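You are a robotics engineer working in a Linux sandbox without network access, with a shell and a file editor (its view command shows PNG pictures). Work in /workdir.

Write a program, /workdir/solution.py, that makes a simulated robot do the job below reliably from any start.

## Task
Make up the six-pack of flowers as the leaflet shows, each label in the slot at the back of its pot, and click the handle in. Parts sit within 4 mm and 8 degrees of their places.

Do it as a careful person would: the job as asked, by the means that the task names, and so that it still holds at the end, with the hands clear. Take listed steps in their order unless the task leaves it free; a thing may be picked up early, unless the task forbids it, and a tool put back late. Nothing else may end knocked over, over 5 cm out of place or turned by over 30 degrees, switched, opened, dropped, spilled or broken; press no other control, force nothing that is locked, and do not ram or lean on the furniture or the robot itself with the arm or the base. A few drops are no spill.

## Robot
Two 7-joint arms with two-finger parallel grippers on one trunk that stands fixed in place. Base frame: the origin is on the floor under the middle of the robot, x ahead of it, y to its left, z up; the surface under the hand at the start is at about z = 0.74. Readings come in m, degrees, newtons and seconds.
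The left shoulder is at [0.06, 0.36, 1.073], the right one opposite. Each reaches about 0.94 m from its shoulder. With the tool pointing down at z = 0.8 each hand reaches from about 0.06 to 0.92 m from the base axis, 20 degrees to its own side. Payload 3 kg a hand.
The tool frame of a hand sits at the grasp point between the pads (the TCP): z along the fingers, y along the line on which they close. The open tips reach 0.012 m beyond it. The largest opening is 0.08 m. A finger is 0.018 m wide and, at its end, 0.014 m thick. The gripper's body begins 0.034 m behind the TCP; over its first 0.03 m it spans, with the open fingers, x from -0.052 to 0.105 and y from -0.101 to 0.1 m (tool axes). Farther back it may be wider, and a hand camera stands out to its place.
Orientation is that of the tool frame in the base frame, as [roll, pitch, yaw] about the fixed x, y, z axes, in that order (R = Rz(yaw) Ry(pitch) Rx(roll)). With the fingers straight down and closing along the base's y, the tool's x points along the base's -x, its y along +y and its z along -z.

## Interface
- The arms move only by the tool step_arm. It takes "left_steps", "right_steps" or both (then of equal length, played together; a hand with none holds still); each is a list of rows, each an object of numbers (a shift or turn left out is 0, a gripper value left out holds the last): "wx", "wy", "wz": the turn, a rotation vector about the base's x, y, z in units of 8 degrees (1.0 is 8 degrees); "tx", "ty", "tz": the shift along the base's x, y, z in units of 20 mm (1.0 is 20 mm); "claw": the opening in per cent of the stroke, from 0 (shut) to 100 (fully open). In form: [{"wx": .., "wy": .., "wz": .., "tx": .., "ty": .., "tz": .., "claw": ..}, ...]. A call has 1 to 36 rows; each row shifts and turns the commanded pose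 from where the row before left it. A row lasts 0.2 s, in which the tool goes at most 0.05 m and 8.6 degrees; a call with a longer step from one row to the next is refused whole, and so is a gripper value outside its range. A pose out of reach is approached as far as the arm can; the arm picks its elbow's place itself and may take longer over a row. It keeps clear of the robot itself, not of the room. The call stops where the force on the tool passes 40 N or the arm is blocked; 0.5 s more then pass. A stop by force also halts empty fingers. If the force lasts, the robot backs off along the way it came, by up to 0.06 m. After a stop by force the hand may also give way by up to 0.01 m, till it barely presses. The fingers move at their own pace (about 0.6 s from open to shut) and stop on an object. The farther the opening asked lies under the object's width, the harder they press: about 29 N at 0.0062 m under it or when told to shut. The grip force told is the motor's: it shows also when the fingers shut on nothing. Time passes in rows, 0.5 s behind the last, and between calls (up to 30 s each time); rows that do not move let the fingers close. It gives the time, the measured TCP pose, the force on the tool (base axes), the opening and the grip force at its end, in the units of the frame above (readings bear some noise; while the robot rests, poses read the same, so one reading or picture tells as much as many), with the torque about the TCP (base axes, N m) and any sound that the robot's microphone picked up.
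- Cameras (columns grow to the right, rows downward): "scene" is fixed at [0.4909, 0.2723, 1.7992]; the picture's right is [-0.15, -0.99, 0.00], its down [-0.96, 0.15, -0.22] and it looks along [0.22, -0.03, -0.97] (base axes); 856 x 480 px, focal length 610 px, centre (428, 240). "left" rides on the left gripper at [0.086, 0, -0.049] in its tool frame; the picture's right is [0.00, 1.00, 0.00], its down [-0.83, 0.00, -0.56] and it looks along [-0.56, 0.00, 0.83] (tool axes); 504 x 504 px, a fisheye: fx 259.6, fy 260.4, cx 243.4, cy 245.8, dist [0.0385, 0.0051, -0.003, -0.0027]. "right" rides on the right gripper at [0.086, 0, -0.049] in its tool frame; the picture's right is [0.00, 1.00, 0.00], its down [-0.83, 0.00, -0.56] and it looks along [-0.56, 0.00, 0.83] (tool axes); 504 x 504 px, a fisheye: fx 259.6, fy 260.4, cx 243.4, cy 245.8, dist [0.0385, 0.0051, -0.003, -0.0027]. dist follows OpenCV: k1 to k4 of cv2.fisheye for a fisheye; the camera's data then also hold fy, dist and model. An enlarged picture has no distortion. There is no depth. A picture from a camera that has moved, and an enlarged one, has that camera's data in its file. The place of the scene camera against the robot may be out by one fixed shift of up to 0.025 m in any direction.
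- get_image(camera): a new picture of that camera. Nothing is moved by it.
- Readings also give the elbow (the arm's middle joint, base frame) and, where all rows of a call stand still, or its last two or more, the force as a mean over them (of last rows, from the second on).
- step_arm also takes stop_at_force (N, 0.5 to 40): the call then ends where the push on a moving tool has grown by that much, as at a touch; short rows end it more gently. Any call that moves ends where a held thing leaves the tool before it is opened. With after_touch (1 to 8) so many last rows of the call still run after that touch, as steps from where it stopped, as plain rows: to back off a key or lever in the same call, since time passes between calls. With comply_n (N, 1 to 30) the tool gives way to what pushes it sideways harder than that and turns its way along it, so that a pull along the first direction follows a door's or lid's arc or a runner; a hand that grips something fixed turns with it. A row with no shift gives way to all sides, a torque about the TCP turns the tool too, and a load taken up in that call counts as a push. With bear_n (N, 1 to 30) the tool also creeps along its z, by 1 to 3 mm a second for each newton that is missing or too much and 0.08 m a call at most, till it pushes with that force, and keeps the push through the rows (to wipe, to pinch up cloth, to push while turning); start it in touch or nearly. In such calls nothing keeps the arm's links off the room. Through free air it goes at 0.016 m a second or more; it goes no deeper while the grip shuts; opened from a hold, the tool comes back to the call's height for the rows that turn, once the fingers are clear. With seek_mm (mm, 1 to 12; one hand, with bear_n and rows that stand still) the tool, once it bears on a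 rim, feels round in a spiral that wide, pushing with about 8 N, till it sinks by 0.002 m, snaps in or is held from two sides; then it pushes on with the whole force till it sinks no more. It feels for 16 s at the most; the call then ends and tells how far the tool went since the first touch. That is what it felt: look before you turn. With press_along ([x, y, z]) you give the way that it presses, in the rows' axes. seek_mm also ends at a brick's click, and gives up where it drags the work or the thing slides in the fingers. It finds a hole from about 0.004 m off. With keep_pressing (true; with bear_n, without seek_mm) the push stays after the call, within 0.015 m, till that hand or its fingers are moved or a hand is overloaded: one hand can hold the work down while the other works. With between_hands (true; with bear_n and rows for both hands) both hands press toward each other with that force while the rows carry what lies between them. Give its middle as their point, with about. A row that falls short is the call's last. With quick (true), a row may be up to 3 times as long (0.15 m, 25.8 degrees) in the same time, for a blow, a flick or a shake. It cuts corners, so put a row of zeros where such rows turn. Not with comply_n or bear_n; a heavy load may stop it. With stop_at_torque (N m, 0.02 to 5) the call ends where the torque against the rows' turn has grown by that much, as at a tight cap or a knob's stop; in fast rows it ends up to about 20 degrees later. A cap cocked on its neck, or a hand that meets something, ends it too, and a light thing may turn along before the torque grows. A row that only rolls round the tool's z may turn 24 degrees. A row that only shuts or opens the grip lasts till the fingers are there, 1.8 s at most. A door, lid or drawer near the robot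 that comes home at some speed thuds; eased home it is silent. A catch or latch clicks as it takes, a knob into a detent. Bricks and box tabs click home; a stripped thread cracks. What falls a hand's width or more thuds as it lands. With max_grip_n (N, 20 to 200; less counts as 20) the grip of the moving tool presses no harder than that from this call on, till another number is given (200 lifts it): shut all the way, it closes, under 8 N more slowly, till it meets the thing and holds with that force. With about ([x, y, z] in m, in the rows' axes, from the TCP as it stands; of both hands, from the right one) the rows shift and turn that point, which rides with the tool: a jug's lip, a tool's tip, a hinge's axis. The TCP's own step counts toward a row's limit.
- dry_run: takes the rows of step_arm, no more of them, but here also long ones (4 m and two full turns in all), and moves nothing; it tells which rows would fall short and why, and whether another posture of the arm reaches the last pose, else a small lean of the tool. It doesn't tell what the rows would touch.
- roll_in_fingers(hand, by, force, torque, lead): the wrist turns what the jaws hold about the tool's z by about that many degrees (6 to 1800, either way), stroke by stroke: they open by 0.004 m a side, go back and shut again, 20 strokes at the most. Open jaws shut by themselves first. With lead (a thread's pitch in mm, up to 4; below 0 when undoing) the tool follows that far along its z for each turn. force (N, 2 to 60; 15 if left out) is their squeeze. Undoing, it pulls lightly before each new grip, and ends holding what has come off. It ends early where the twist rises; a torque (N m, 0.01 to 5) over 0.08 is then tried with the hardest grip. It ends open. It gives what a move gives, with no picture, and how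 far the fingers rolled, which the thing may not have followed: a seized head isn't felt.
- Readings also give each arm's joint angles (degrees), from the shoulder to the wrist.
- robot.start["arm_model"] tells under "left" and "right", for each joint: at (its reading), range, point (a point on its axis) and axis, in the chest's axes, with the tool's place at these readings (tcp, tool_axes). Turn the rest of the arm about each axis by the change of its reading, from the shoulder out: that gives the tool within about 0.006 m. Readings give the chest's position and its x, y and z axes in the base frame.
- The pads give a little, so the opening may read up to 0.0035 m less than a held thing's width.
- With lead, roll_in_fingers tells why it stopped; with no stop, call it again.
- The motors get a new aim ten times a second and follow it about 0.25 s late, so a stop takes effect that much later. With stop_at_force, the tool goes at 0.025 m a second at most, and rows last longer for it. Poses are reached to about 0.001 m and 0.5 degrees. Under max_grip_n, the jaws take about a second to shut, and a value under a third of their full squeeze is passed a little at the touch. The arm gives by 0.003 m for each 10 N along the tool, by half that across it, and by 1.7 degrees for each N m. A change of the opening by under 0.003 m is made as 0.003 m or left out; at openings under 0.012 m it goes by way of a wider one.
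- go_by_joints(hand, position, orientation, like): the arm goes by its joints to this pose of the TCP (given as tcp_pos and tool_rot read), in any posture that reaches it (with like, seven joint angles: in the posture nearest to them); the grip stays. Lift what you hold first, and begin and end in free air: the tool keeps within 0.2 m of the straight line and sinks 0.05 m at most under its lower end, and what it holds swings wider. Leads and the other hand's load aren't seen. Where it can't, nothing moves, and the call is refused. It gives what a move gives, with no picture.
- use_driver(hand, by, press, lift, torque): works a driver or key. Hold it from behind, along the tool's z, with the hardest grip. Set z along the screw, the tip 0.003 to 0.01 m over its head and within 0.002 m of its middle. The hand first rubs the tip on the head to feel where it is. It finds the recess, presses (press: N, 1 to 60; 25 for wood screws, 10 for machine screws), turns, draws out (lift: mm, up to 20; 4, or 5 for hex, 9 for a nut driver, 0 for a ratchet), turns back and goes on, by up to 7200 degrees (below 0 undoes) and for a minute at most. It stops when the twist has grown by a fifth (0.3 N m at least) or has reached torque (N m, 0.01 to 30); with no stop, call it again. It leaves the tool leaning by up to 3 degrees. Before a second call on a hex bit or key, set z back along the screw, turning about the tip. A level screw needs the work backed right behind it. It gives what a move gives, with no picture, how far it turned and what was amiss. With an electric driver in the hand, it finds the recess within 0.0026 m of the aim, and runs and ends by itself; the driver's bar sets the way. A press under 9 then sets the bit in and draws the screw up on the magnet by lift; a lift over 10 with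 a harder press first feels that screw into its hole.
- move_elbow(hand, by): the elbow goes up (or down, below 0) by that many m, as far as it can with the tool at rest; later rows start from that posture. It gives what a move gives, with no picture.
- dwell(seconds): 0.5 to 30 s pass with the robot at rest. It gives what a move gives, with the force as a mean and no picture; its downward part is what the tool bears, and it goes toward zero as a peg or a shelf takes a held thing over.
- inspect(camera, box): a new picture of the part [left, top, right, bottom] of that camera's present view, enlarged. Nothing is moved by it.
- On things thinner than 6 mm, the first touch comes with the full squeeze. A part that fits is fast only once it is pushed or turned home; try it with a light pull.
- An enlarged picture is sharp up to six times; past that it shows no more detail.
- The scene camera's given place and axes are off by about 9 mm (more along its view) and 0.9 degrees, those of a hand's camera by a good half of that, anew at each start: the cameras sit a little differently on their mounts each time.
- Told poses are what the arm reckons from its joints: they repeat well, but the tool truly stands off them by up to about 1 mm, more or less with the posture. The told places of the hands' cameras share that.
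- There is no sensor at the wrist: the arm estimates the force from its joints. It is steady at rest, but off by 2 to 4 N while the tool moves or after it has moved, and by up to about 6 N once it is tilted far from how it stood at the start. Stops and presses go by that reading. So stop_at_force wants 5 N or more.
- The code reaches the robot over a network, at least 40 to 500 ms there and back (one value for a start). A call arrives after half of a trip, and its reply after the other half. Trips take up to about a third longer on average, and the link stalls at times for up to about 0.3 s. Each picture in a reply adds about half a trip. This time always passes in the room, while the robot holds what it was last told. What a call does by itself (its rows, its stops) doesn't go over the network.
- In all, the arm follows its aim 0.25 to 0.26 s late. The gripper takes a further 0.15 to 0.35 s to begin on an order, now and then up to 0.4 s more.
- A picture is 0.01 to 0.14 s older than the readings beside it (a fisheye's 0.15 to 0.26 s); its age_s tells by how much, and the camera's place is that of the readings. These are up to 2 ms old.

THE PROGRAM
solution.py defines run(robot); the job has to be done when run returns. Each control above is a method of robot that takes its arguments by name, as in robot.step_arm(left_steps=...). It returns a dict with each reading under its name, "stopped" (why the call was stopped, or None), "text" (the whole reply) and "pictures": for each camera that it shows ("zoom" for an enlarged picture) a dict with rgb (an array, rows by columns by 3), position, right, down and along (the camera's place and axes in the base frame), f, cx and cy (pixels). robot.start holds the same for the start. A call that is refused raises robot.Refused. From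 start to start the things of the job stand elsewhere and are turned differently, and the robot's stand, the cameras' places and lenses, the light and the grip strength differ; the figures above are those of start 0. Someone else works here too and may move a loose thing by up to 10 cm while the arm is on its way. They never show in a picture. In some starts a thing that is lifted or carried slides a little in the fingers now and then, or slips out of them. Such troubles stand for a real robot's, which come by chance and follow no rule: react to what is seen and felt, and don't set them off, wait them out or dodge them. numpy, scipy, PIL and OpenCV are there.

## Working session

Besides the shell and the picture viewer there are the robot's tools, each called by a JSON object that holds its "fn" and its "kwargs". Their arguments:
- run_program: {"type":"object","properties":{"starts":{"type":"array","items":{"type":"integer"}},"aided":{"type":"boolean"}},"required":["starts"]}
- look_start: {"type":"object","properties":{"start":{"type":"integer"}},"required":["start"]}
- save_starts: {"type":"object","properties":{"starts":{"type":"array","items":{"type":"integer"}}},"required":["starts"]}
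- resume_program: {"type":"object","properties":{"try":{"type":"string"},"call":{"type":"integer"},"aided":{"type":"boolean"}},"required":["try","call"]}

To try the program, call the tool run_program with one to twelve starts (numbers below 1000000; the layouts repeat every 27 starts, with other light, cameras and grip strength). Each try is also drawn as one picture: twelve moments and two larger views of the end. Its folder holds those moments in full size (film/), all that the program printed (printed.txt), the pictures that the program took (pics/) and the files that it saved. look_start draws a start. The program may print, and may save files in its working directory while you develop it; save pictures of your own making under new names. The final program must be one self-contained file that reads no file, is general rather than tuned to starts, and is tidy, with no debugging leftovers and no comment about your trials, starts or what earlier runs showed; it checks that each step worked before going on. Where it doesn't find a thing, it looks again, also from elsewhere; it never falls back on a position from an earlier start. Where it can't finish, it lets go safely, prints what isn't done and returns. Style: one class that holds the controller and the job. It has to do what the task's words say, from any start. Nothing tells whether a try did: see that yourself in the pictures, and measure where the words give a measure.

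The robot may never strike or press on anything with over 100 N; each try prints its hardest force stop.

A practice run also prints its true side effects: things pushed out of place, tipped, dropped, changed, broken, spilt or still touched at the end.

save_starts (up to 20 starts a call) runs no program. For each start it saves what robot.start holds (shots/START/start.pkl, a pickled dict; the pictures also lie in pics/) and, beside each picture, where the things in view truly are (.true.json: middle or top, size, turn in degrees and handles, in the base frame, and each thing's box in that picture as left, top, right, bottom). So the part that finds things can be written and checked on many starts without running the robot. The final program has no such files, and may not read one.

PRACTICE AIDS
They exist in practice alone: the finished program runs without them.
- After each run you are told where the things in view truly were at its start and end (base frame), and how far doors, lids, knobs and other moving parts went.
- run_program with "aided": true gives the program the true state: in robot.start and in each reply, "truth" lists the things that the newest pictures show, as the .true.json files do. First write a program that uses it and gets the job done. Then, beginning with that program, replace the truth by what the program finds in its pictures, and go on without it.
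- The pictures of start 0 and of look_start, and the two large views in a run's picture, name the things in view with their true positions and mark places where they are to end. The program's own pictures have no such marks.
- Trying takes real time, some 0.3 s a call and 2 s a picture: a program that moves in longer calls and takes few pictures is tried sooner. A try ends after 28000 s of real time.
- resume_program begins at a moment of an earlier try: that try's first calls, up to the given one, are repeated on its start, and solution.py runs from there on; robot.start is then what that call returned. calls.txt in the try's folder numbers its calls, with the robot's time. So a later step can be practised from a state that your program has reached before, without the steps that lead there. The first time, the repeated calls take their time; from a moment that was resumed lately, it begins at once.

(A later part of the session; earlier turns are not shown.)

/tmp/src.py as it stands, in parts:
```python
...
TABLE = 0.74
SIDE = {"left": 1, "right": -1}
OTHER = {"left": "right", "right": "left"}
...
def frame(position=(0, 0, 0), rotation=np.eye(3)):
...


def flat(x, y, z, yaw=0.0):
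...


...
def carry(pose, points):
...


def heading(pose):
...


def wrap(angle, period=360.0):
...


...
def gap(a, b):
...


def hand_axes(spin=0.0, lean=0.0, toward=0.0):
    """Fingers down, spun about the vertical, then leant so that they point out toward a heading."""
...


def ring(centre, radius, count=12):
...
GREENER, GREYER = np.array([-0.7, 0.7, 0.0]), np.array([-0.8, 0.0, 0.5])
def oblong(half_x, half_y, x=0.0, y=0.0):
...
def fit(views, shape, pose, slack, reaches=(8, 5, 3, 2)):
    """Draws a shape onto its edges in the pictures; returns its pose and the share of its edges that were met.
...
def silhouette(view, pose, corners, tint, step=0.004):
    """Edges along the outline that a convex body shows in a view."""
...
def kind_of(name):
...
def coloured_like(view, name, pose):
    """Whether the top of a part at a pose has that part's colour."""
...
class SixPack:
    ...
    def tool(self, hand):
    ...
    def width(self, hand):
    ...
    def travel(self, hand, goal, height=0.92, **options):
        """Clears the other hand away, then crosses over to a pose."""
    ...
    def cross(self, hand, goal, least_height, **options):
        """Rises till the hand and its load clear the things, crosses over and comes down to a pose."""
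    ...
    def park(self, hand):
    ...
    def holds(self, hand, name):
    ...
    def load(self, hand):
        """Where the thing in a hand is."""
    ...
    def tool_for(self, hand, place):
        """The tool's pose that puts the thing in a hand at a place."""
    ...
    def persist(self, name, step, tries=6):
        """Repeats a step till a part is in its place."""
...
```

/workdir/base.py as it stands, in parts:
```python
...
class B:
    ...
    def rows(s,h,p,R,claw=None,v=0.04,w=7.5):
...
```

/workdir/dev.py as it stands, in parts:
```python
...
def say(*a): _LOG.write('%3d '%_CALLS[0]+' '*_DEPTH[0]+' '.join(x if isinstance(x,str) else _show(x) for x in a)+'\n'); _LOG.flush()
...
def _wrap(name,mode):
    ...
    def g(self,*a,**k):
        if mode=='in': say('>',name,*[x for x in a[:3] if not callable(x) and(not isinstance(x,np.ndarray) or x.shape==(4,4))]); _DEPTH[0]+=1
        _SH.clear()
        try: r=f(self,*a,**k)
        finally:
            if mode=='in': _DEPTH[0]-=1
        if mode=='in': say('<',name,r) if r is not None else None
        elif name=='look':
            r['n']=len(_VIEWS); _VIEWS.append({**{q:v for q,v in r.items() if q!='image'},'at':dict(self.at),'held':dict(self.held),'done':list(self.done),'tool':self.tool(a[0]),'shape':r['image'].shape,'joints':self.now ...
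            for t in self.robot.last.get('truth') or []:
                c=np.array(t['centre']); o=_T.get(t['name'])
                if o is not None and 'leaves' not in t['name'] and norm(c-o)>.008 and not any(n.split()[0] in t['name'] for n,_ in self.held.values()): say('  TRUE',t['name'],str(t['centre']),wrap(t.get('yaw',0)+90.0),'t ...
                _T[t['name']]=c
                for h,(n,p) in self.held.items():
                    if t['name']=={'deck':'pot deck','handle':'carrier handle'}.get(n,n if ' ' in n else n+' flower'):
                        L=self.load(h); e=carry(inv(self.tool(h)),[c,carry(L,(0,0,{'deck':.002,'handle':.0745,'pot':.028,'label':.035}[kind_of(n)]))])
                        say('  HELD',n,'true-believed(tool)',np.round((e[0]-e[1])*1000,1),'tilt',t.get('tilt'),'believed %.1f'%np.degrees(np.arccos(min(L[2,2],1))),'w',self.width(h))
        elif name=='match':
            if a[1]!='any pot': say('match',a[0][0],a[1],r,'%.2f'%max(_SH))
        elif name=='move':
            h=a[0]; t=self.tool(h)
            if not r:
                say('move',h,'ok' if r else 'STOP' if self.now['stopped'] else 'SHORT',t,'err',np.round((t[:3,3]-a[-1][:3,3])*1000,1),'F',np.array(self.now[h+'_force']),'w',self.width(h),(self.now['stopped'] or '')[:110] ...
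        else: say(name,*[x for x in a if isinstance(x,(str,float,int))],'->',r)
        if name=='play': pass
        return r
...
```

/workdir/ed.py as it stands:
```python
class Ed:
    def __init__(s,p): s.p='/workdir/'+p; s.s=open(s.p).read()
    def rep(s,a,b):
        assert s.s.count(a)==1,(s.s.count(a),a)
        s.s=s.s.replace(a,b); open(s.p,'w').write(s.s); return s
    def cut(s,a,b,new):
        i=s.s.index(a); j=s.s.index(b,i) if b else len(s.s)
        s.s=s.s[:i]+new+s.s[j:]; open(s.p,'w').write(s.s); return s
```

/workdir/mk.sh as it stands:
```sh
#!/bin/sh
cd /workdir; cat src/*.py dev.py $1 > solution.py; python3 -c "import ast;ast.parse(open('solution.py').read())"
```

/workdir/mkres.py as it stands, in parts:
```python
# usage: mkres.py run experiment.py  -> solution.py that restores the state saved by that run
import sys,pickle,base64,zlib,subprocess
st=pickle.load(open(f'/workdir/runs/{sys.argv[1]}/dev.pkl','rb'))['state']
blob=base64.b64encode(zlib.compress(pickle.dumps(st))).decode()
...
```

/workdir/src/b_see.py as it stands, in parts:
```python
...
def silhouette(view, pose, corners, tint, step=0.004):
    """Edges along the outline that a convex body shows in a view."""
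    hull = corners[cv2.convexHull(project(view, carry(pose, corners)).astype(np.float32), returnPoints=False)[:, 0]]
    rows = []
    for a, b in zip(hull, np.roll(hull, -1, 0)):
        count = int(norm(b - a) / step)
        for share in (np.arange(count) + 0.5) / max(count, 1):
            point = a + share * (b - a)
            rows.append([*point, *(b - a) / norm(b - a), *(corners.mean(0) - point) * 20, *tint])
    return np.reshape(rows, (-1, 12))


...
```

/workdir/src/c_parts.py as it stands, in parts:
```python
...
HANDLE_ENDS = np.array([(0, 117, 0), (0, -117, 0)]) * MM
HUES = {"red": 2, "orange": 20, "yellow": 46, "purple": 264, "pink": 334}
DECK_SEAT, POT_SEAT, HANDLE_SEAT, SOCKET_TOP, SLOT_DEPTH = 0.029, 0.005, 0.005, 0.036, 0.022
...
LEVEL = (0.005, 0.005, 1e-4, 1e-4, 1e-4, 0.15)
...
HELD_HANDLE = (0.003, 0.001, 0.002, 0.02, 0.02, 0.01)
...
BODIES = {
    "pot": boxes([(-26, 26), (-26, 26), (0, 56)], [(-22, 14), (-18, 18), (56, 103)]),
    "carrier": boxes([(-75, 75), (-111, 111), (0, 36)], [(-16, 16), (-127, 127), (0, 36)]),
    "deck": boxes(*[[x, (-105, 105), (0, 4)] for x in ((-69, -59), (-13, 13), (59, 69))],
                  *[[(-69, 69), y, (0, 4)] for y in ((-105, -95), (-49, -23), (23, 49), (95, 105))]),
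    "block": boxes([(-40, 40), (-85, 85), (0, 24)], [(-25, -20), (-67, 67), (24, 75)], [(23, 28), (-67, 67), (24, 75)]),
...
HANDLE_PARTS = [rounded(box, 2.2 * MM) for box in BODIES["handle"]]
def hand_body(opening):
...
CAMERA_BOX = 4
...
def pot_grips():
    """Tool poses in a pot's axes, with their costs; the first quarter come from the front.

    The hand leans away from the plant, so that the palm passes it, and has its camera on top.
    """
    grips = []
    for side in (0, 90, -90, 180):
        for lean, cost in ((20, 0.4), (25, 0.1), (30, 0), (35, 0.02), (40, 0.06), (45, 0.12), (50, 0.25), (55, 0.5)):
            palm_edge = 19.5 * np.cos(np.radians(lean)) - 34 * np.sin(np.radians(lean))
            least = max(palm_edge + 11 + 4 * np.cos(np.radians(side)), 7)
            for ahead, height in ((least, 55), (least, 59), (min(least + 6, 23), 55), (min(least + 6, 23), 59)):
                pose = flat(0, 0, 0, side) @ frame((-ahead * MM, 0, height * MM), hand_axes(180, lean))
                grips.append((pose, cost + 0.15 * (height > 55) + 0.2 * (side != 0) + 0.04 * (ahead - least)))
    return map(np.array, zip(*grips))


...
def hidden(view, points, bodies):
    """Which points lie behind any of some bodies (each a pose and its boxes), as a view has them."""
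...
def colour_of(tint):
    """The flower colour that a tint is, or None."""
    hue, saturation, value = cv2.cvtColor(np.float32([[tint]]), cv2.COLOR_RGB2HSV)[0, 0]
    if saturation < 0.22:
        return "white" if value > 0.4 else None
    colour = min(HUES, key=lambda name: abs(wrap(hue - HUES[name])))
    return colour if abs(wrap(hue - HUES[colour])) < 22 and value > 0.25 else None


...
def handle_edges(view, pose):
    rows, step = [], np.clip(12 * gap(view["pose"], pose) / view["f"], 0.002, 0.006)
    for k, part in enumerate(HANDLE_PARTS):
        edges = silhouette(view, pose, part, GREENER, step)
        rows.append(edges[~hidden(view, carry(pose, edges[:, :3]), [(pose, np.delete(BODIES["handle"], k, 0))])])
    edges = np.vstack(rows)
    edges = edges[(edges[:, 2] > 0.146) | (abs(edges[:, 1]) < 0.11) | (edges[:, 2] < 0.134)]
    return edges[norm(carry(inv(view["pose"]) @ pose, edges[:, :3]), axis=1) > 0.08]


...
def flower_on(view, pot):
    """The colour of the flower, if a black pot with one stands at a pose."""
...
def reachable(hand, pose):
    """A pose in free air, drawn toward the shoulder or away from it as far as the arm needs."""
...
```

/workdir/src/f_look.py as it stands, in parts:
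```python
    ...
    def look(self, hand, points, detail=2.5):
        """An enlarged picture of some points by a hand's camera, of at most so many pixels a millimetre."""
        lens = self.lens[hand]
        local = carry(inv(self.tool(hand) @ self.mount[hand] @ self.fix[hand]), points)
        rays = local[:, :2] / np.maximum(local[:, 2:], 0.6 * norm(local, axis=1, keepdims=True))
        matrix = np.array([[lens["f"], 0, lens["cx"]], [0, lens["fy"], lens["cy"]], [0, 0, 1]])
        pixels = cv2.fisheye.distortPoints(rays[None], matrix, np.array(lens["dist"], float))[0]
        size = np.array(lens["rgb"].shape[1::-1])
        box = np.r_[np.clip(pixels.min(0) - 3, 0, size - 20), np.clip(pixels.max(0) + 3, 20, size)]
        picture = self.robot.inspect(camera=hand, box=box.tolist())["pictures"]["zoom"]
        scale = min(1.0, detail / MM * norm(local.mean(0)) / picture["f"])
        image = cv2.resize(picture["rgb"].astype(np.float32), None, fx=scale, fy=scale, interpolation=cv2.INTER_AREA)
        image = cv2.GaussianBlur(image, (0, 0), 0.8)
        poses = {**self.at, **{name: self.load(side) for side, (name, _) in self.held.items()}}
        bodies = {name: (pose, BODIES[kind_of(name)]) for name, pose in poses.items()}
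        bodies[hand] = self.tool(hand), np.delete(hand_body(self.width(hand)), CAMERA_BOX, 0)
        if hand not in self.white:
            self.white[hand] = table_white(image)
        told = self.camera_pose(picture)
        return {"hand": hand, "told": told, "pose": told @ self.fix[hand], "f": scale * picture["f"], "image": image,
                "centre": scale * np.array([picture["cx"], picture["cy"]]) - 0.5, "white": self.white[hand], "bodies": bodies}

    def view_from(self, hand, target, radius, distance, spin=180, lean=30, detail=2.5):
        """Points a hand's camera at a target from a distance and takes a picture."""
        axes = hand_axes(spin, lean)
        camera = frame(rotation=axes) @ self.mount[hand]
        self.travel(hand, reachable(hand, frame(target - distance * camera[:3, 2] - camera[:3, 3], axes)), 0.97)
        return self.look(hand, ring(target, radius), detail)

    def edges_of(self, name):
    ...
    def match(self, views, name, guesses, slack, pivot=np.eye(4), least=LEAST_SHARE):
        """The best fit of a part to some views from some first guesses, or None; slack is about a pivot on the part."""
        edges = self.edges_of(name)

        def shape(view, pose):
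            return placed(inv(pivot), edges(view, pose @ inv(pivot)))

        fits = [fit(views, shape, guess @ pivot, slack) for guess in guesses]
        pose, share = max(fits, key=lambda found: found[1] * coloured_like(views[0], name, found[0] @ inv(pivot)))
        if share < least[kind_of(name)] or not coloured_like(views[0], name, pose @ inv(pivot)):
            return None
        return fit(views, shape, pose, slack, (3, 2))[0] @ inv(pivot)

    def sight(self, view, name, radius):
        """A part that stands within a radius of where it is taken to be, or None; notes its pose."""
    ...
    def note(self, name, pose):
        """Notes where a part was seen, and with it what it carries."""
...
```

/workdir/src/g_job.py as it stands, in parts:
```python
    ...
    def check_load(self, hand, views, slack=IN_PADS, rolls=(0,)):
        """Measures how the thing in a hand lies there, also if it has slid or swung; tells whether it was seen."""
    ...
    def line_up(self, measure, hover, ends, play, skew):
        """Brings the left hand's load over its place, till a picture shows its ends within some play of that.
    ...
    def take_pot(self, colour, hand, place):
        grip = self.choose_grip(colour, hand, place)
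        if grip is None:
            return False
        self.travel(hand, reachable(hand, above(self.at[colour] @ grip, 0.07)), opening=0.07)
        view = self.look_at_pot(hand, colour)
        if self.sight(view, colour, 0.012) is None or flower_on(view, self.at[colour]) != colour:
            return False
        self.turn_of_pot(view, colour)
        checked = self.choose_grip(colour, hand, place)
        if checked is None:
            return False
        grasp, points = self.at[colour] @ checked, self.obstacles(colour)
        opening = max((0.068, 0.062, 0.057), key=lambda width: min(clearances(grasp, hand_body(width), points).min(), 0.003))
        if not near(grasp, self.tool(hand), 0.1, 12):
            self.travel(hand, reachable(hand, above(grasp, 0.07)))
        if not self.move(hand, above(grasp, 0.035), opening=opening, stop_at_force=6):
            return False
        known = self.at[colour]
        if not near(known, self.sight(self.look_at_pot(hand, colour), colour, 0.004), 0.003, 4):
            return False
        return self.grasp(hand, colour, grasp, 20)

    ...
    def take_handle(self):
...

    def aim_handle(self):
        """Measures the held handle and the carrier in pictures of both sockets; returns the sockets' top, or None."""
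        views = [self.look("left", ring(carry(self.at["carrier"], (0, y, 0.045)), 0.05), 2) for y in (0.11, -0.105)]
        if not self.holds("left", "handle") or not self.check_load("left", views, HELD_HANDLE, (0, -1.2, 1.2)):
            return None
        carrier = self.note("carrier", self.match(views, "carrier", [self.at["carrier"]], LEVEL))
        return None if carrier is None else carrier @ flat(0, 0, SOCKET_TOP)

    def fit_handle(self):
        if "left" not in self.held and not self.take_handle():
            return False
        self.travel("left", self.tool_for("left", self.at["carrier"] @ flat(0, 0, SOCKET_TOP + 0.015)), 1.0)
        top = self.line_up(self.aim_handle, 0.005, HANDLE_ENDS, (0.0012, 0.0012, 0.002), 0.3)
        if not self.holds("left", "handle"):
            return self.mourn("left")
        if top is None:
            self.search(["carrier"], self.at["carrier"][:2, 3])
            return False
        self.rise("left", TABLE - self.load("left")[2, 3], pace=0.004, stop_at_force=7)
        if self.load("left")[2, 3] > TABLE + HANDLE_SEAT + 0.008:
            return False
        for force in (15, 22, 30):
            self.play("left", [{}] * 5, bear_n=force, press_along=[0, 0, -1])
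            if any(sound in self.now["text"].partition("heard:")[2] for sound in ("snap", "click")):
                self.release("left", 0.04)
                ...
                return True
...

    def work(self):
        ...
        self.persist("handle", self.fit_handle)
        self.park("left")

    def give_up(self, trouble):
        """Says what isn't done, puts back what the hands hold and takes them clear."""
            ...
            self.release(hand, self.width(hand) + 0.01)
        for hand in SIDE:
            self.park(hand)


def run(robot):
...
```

```bash
cd /workdir && awk '/> fit_handle/{f=1} f' runs/023_start61/trace.txt | cut -c1-170 | head -50; python3 t12.py "023:61:81,82,83" 3 0.8
```

```text
256 > fit_handle
258  match v81 handle [808.3 509.9 745.0|-0.0 -0.0 12.0] 0.69
261  claw left 0 -> 0.0174
263  > line_up 0.005
264     HELD handle true-believed(tool) [-0.1  0.9  0.1] tilt 0 believed 0.2 w 0.0174
265     HELD handle true-believed(tool) [-0.1  0.9  0.1] tilt 0 believed 0.2 w 0.0174
265   match v82 handle [714.7 198.9 791.7|-1.0 0.1 -17.7] 0.50
265   match v82 carrier [714.9 201.8 739.9|0.0 0.0 -17.5] 0.89
267     HELD handle true-believed(tool) [0.2 1.1 1.2] tilt 1 believed 0.1 w 0.0174
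268     HELD handle true-believed(tool) [0.2 1.1 1.2] tilt 1 believed 0.1 w 0.0174
268   match v84 handle None 0.44
268   match v84 handle [719.2 203.5 776.7|2.6 -0.8 -16.4] 0.49
268   match v84 carrier [715.2 201.4 740.0|0.0 0.0 -17.5] 0.87
270     HELD handle true-believed(tool) [ 1.8  0.1 -4.3] tilt 2 believed 0.1 w 0.0174
271     HELD handle true-believed(tool) [ 1.8  0.1 -4.3] tilt 2 believed 0.1 w 0.0174
271   match v86 handle [713.9 200.7 780.8|-0.5 0.2 -17.5] 0.66
271   match v86 carrier [714.9 201.6 740.0|0.0 0.0 -17.5] 0.80
271  < line_up [714.9 201.6 776.0|0.0 0.0 -17.5]
272  move left STOP [715.6 204.7 918.9|155.3 1.2 71.2] err [ 0.7 -0.8 31.6] F [ 0.8 -0.1 -1.8] w 0.0174 6 (left hand): touch; the commanded pose now li
272 < fit_handle False
272 > fit_handle
273  > line_up 0.005
274     HELD handle true-believed(tool) [ 2.2 -0.9 -5. ] tilt 3 believed 0.5 w 0.0174
275     HELD handle true-believed(tool) [ 2.2 -0.9 -5. ] tilt 3 believed 0.5 w 0.0174
275   match v88 handle [711.5 203.4 790.0|0.0 1.5 -17.4] 0.65
275   match v88 carrier [714.2 201.3 739.9|0.0 -0.0 -17.3] 0.87
277     HELD handle true-believed(tool) [ 1.1  0.5 -4.8] tilt 2 believed 0.0 w 0.0174
278     HELD handle true-believed(tool) [ 1.1  0.5 -4.8] tilt 2 believed 0.0 w 0.0174
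278   match v90 handle [715.4 201.6 780.9|0.9 -0.4 -17.0] 0.62
278   match v90 carrier [714.3 201.5 740.0|0.0 -0.0 -17.3] 0.82
280     HELD handle true-believed(tool) [ 1.8 -0.5 -5.5] tilt 2 believed 0.3 w 0.0174
281     HELD handle true-believed(tool) [ 1.8 -0.5 -5.5] tilt 2 believed 0.3 w 0.0174
281   match v92 handle [712.3 200.7 781.1|-0.7 0.3 -17.3] 0.54
281   match v92 carrier [714.3 201.2 740.0|0.0 -0.0 -17.3] 0.82
283     HELD handle true-believed(tool) [ 2.3  0.3 -4.9] tilt 2 believed 0.3 w 0.0174
284     HELD handle true-believed(tool) [ 2.3  0.3 -4.9] tilt 2 believed 0.3 w 0.0174
284   match v94 handle [713.2 200.7 781.1|-0.3 0.2 -17.3] 0.65
284   match v94 carrier [714.5 201.5 740.0|0.0 0.0 -17.3] 0.82
284  < line_up [714.5 201.5 776.0|0.0 0.0 -17.3]
285  move left STOP [715.8 207.2 913.5|154.3 1.5 71.7] err [ 1.4  0.7 26.1] F [ 0.9  2.  -0.3] w 0.0174 7 (left hand): touch; the commanded pose now li
285 < fit_handle False
285 > fit_handle
286  > line_up 0.005
287     HELD handle true-believed(tool) [ 2.2 -0.6 -4.7] tilt 3 believed 0.2 w 0.0174
288     HELD handle true-believed(tool) [ 2.2 -0.6 -4.7] tilt 3 believed 0.2 w 0.0174
288   match v96 handle [710.4 199.2 790.4|0.1 0.8 -17.2] 0.61
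288   match v96 carrier [713.4 200.7 739.9|0.0 0.0 -16.9] 0.91
290     HELD handle true-believed(tool) [ 3.4 -0.  -5.1] tilt 2 believed 0.4 w 0.0174
291     HELD handle true-believed(tool) [ 4.3 -0.3 -5.2] tilt 2 believed 0.4 w 0.0174
291   match v98 handle [715.9 203.3 780.8|1.4 -0.2 -16.3] 0.58
```

View /workdir/v/a.png

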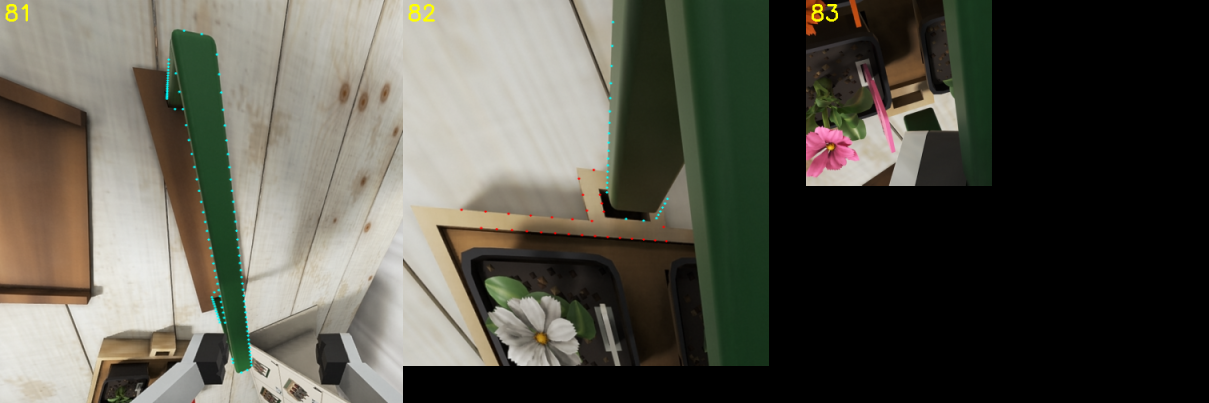

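```bash
cd /workdir && cp -r src src_old3 && cat > /tmp/e.py <<'EOF'
import sys; sys.path.insert(0,'/workdir')
from ed import Ed
c=Ed('src/c_parts.py')
c.rep('''            for ahead, height in ((least, 55), (least, 59), (min(least + 6, 23), 55), (min(least + 6, 23), 59)):
                pose =''','''            for further, height in ((0, 55), (0, 59), (6, 55), (6, 59), (19, 55)):
                ahead = min(least + further, 26 if further > 6 else 23)
                pose =''')
c.rep('''    return colour if abs(wrap(hue - HUES[colour])) < 22 and value > 0.25 else None''',
'''    return colour if abs(wrap(hue - HUES[colour])) < 22 and value > (0.12 if colour == "purple" else 0.25) else None''')
c.rep('''    rows, step = [], np.clip(12 * gap(view["pose"], pose) / view["f"], 0.002, 0.006)
    for k, part in enumerate(HANDLE_PARTS):
        edges = silhouette(view, pose, part, GREENER, step)
        rows.append(edges[~hidden(view, carry(pose, edges[:, :3]), [(pose, np.delete(BODIES["handle"], k, 0))])])
    edges = np.vstack(rows)
''','''    rows = []
    for k, part in enumerate(HANDLE_PARTS):
        edges = silhouette(view, pose, part, GREENER, 0.002)
        edges = edges[(edges[:, 2] < 0.025) | (np.arange(len(edges)) % 3 == 0)]
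        rows.append(edges[~hidden(view, carry(pose, edges[:, :3]), [(pose, np.delete(BODIES["handle"], k, 0))])])
    edges = np.vstack(rows)
''')
f=Ed('src/f_look.py')
f.rep('''        bodies[hand] = self.tool(hand), np.delete(hand_body(self.width(hand)), CAMERA_BOX, 0)
''','''        bodies[hand] = self.tool(hand), np.delete(hand_body(self.width(hand)), CAMERA_BOX, 0)
        bodies[OTHER[hand]] = self.tool(OTHER[hand]), hand_body(self.width(OTHER[hand]))
''')
f.rep('''    def view_from(self, hand, target, radius, distance, spin=180, lean=30, detail=2.5):
        """Points a hand's camera at a target from a distance and takes a picture."""
        axes = hand_axes(spin, lean)
        camera = frame(rotation=axes) @ self.mount[hand]
        self.travel(hand, reachable(hand, frame(target - distance * camera[:3, 2] - camera[:3, 3], axes)), 0.97)
        return self.look(hand, ring(target, radius), detail)
''','''    def stance(self, hand, target, distance, axes):
        """The pose of a tool with given axes whose camera points at a target from a distance."""
        camera = frame(rotation=axes) @ self.mount[hand]
        return reachable(hand, frame(target - distance * camera[:3, 2] - camera[:3, 3], axes))

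    def view_from(self, hand, target, radius, distance, spin=180, lean=30, detail=2.5):
        self.travel(hand, self.stance(hand, target, distance, hand_axes(spin, lean)), 0.97)
        return self.look(hand, ring(target, radius), detail)
''')
g=Ed('src/g_job.py')
g.rep('''flower_on(view, self.at[colour]) != colour:''','''flower_on(view, self.at[colour]) not in (colour, None):''')
g.cut('    def aim_handle(self):','        if not self.holds("left", "handle"):\n            return self.mourn','''    def aim_handle(self):
        """Measures the held handle and the carrier from above and from the side; returns the sockets' top, or None."""
        views = [self.look("left", ring(carry(self.at["carrier"], (0, y, 0.045)), 0.05), 2) for y in (0.11, -0.105)]
        carrier = self.note("carrier", self.match(views, "carrier", [self.at["carrier"]], LEVEL))
        if carrier is None or not self.holds("left", "handle"):
            return None
        side = self.look("right", carry(carrier, [(x, y, z) for x, y in oblong(0.08, 0.14) for z in (0, 0.21)]), 2)
        seen = self.match([side], "carrier", [carrier], LEVEL)
        if seen is not None:
            side["pose"] = carrier @ inv(seen) @ side["pose"]
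        found = self.check_load("left", [side] + views, HELD_HANDLE, (0, -1.2, 1.2))
        return carrier @ flat(0, 0, SOCKET_TOP) if found else None

    def fit_handle(self):
        if "left" not in self.held and not self.take_handle():
            return False
        self.travel("left", self.tool_for("left", self.at["carrier"] @ flat(0, 0, SOCKET_TOP + 0.015)), 1.0)
        facing = heading(self.at["carrier"]) + 50
        self.cross("right", self.stance("right", carry(self.at["carrier"], (0, -0.07, 0.08)), 0.3, hand_axes(facing, 15, facing)), 0.95)
        top = self.line_up(self.aim_handle, 0.005, HANDLE_ENDS, (0.0012, 0.0012, 0.002), 0.3)
''')
g.rep('''        self.park("left")

    def give_up''','''        for hand in SIDE:
            self.park(hand)

    def give_up''')
EOF
python3 /tmp/e.py; grep -n "" runs/023_start61/calls.txt | sed -n '255,266p' | cut -c1-120; cat ex.py; python3 - <<'EOF'
import pickle
D=pickle.load(open('/workdir/runs/023_start61/dev.pkl','rb'))
print(D['state'].keys(), D['state']['done'], D['state']['held'].keys())
EOF
```

```text
255:255 530.6 s step_arm
256:256 530.8 s inspect
257:257 536.1 s step_arm
258:258 536.3 s inspect
259:259 538.1 s step_arm
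260:260 540.1 s step_arm
261:261 541.9 s step_arm
262:262 543.6 s step_arm
263:263 548.1 s step_arm
264:264 548.3 s inspect
265:265 548.6 s inspect
266:266 550.8 s step_arm
LEAN,AHEAD,HEIGHT,LIFT=50,4,55,.045
def experiment(s):
    h='left'; s.held={}; s.at['pink']=flat(.843,-.002,TABLE,-9); s.working=h
    g=frame((-AHEAD*MM,0,HEIGHT*MM),hand_axes(180,LEAN))
    s.travel(h,reachable(h,above(s.at['pink']@g,.07)),opening=.066)
    s.sight(s.look_at_pot(h,'pink'),'pink',.012); G=s.at['pink']@g
    s.move(h,above(G,.035)); s.grasp(h,'pink',G,20)
    ok=s.rise(h,LIFT,pace=.01)
    for k in range(12):
        if not ok: break
        ok=s.move(h,shifted(s.tool(h),(0,.03*(-1)**(k//2),0)),pace=.012); say(s.tool(h),s.width(h),s.now['clock'])
    s.play(h,[{}]*3); truth(s,'pink f',cam='left')
dict_keys(['mount', 'fix', 'white', 'at', 'held', 'taken_from', 'ground', 'slots', 'done', 'working']) ['deck', 'yellow', 'purple', 'red', 'orange', 'pink', 'white', 'purple label', 'yellow label', 'red label', 'pink label', 'orange label', 'white label'] dict_keys(['left'])
```

```bash
cd /workdir && python3 - <<'EOF'
from ed import Ed
m=Ed('mkres.py')
m.rep('''st=pickle.load(open(f'/workdir/runs/{sys.argv[1]}/dev.pkl','rb'))['state']''','''D=pickle.load(open(f'/workdir/runs/{sys.argv[1]}/dev.pkl','rb')); st=D['state']
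if len(sys.argv)>3:
    v=D['views'][int(sys.argv[3])]; st.update(at=v['at'],held=v['held'],done=v['done'],working=v['hand'])''')
d=Ed('dev.py')
d.rep("'truth':self.robot.last.get('truth')}","'call':_CALLS[0],'truth':self.robot.last.get('truth')}")
EOF
cat > ex.py <<'EOF'
def experiment(s):
    s.persist("handle", s.fit_handle)
    for hand in SIDE: s.park(hand)
EOF
python3 mkres.py 023_start61 ex.py 81
```

```text
(no output)
```

{"fn": "resume_program", "kwargs": {"try": "023_start61", "call": 256, "aided": true}}

```text
start 61: the program ran to its end; ended at 818 s after 67 calls; force stops 0; side effects: pack handle is still touched; picture: runs/026_start61/film.png
truly, at the start (base frame, m): plant carrier middle [0.715, 0.201, 0.758], turned -107.0 degrees; pot deck middle [0.635, 0.51, 0.758], turned -100.0 degrees; red flower middle [0.833, -0.083, 0.768], turned -101.0 degrees; red label middle [0.592, -0.089, 0.78], turned -84.0 degrees; yellow flower middle [0.735, -0.193, 0.768], turned -107.0 degrees; yellow label middle [0.649, -0.138, 0.78], turned -84.0 degrees; purple flower middle [0.758, 0.015, 0.768], turned -91.0 degrees; purple label middle [0.636, -0.029, 0.78], turned -84.0 degrees; white flower middle [0.828, -0.203, 0.768], turned -66.0 degrees; white label middle [0.601, -0.143, 0.78], turned -84.0 degrees; orange flower middle [0.751, -0.063, 0.768], turned -83.0 degrees; orange label middle [0.589, -0.034, 0.78], turned -84.0 degrees; pink flower middle [0.844, 0.004, 0.768], turned -90.0 degrees; pink label middle [0.643, -0.083, 0.78], turned -84.0 degrees; carrier handle middle [0.809, 0.51, 0.819], turned -78.0 degrees; yellow flower leaves middle [0.733, -0.191, 0.822], turned to 0.0 degrees (shut 0.0, open 75.0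)
truly, at the end (base frame, m): plant carrier middle [0.715, 0.201, 0.758], turned -107.0 degrees; pot deck middle [0.715, 0.201, 0.771], turned -107.0 degrees; red flower middle [0.771, 0.259, 0.773], turned -108.0 degrees; red label middle [0.786, 0.255, 0.809], turned -107.0 degrees; yellow flower middle [0.75, 0.191, 0.773], turned -107.0 degrees; yellow label middle [0.766, 0.186, 0.809], turned -108.0 degrees; purple flower middle [0.728, 0.123, 0.773], turned -107.0 degrees; purple label middle [0.743, 0.118, 0.809], turned -107.0 degrees; white flower middle [0.702, 0.28, 0.773], turned -108.0 degrees; white label middle [0.717, 0.274, 0.809], turned -108.0 degrees; orange flower middle [0.681, 0.211, 0.773], turned -107.0 degrees; orange label middle [0.697, 0.206, 0.809], turned -107.0 degrees; pink flower middle [0.659, 0.144, 0.773], turned -107.0 degrees; pink label middle [0.676, 0.139, 0.809], turned -108.0 degrees; carrier handle middle [0.673, 0.614, 0.99], turned -108.0 degrees; orange flower leaves middle [0.677, 0.211, 0.826], turned to -0.0 degrees (shut 0.0, open 75.0)
truly, parts that move: yellow flower leaves turns from 0 (shut) to 75 (open) degrees: 0 at the start, 0 to 0 on the way, 0 at the end; purple flower leaves turns from 0 (shut) to 75 (open) degrees: -0 at the start, -0 to -0 on the way, -0 at the end; orange flower leaves turns from 0 (shut) to 75 (open) degrees: -0 at the start, -0 to -0 on the way, -0 at the end; red flower leaves turns from 0 (shut) to 75 (open) degrees: 0 at the start, 0 to 0 on the way, 0 at the end; pink flower leaves turns from 0 (shut) to 75 (open) degrees: -0 at the start, -0 to 0.5 on the way, -0 at the end; white flower leaves turns from 0 (shut) to 75 (open) degrees: -0 at the start, -0 to -0 on the way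, -0 at the end
ot be put in its place")
RuntimeError: the handle could not be put in its place
```

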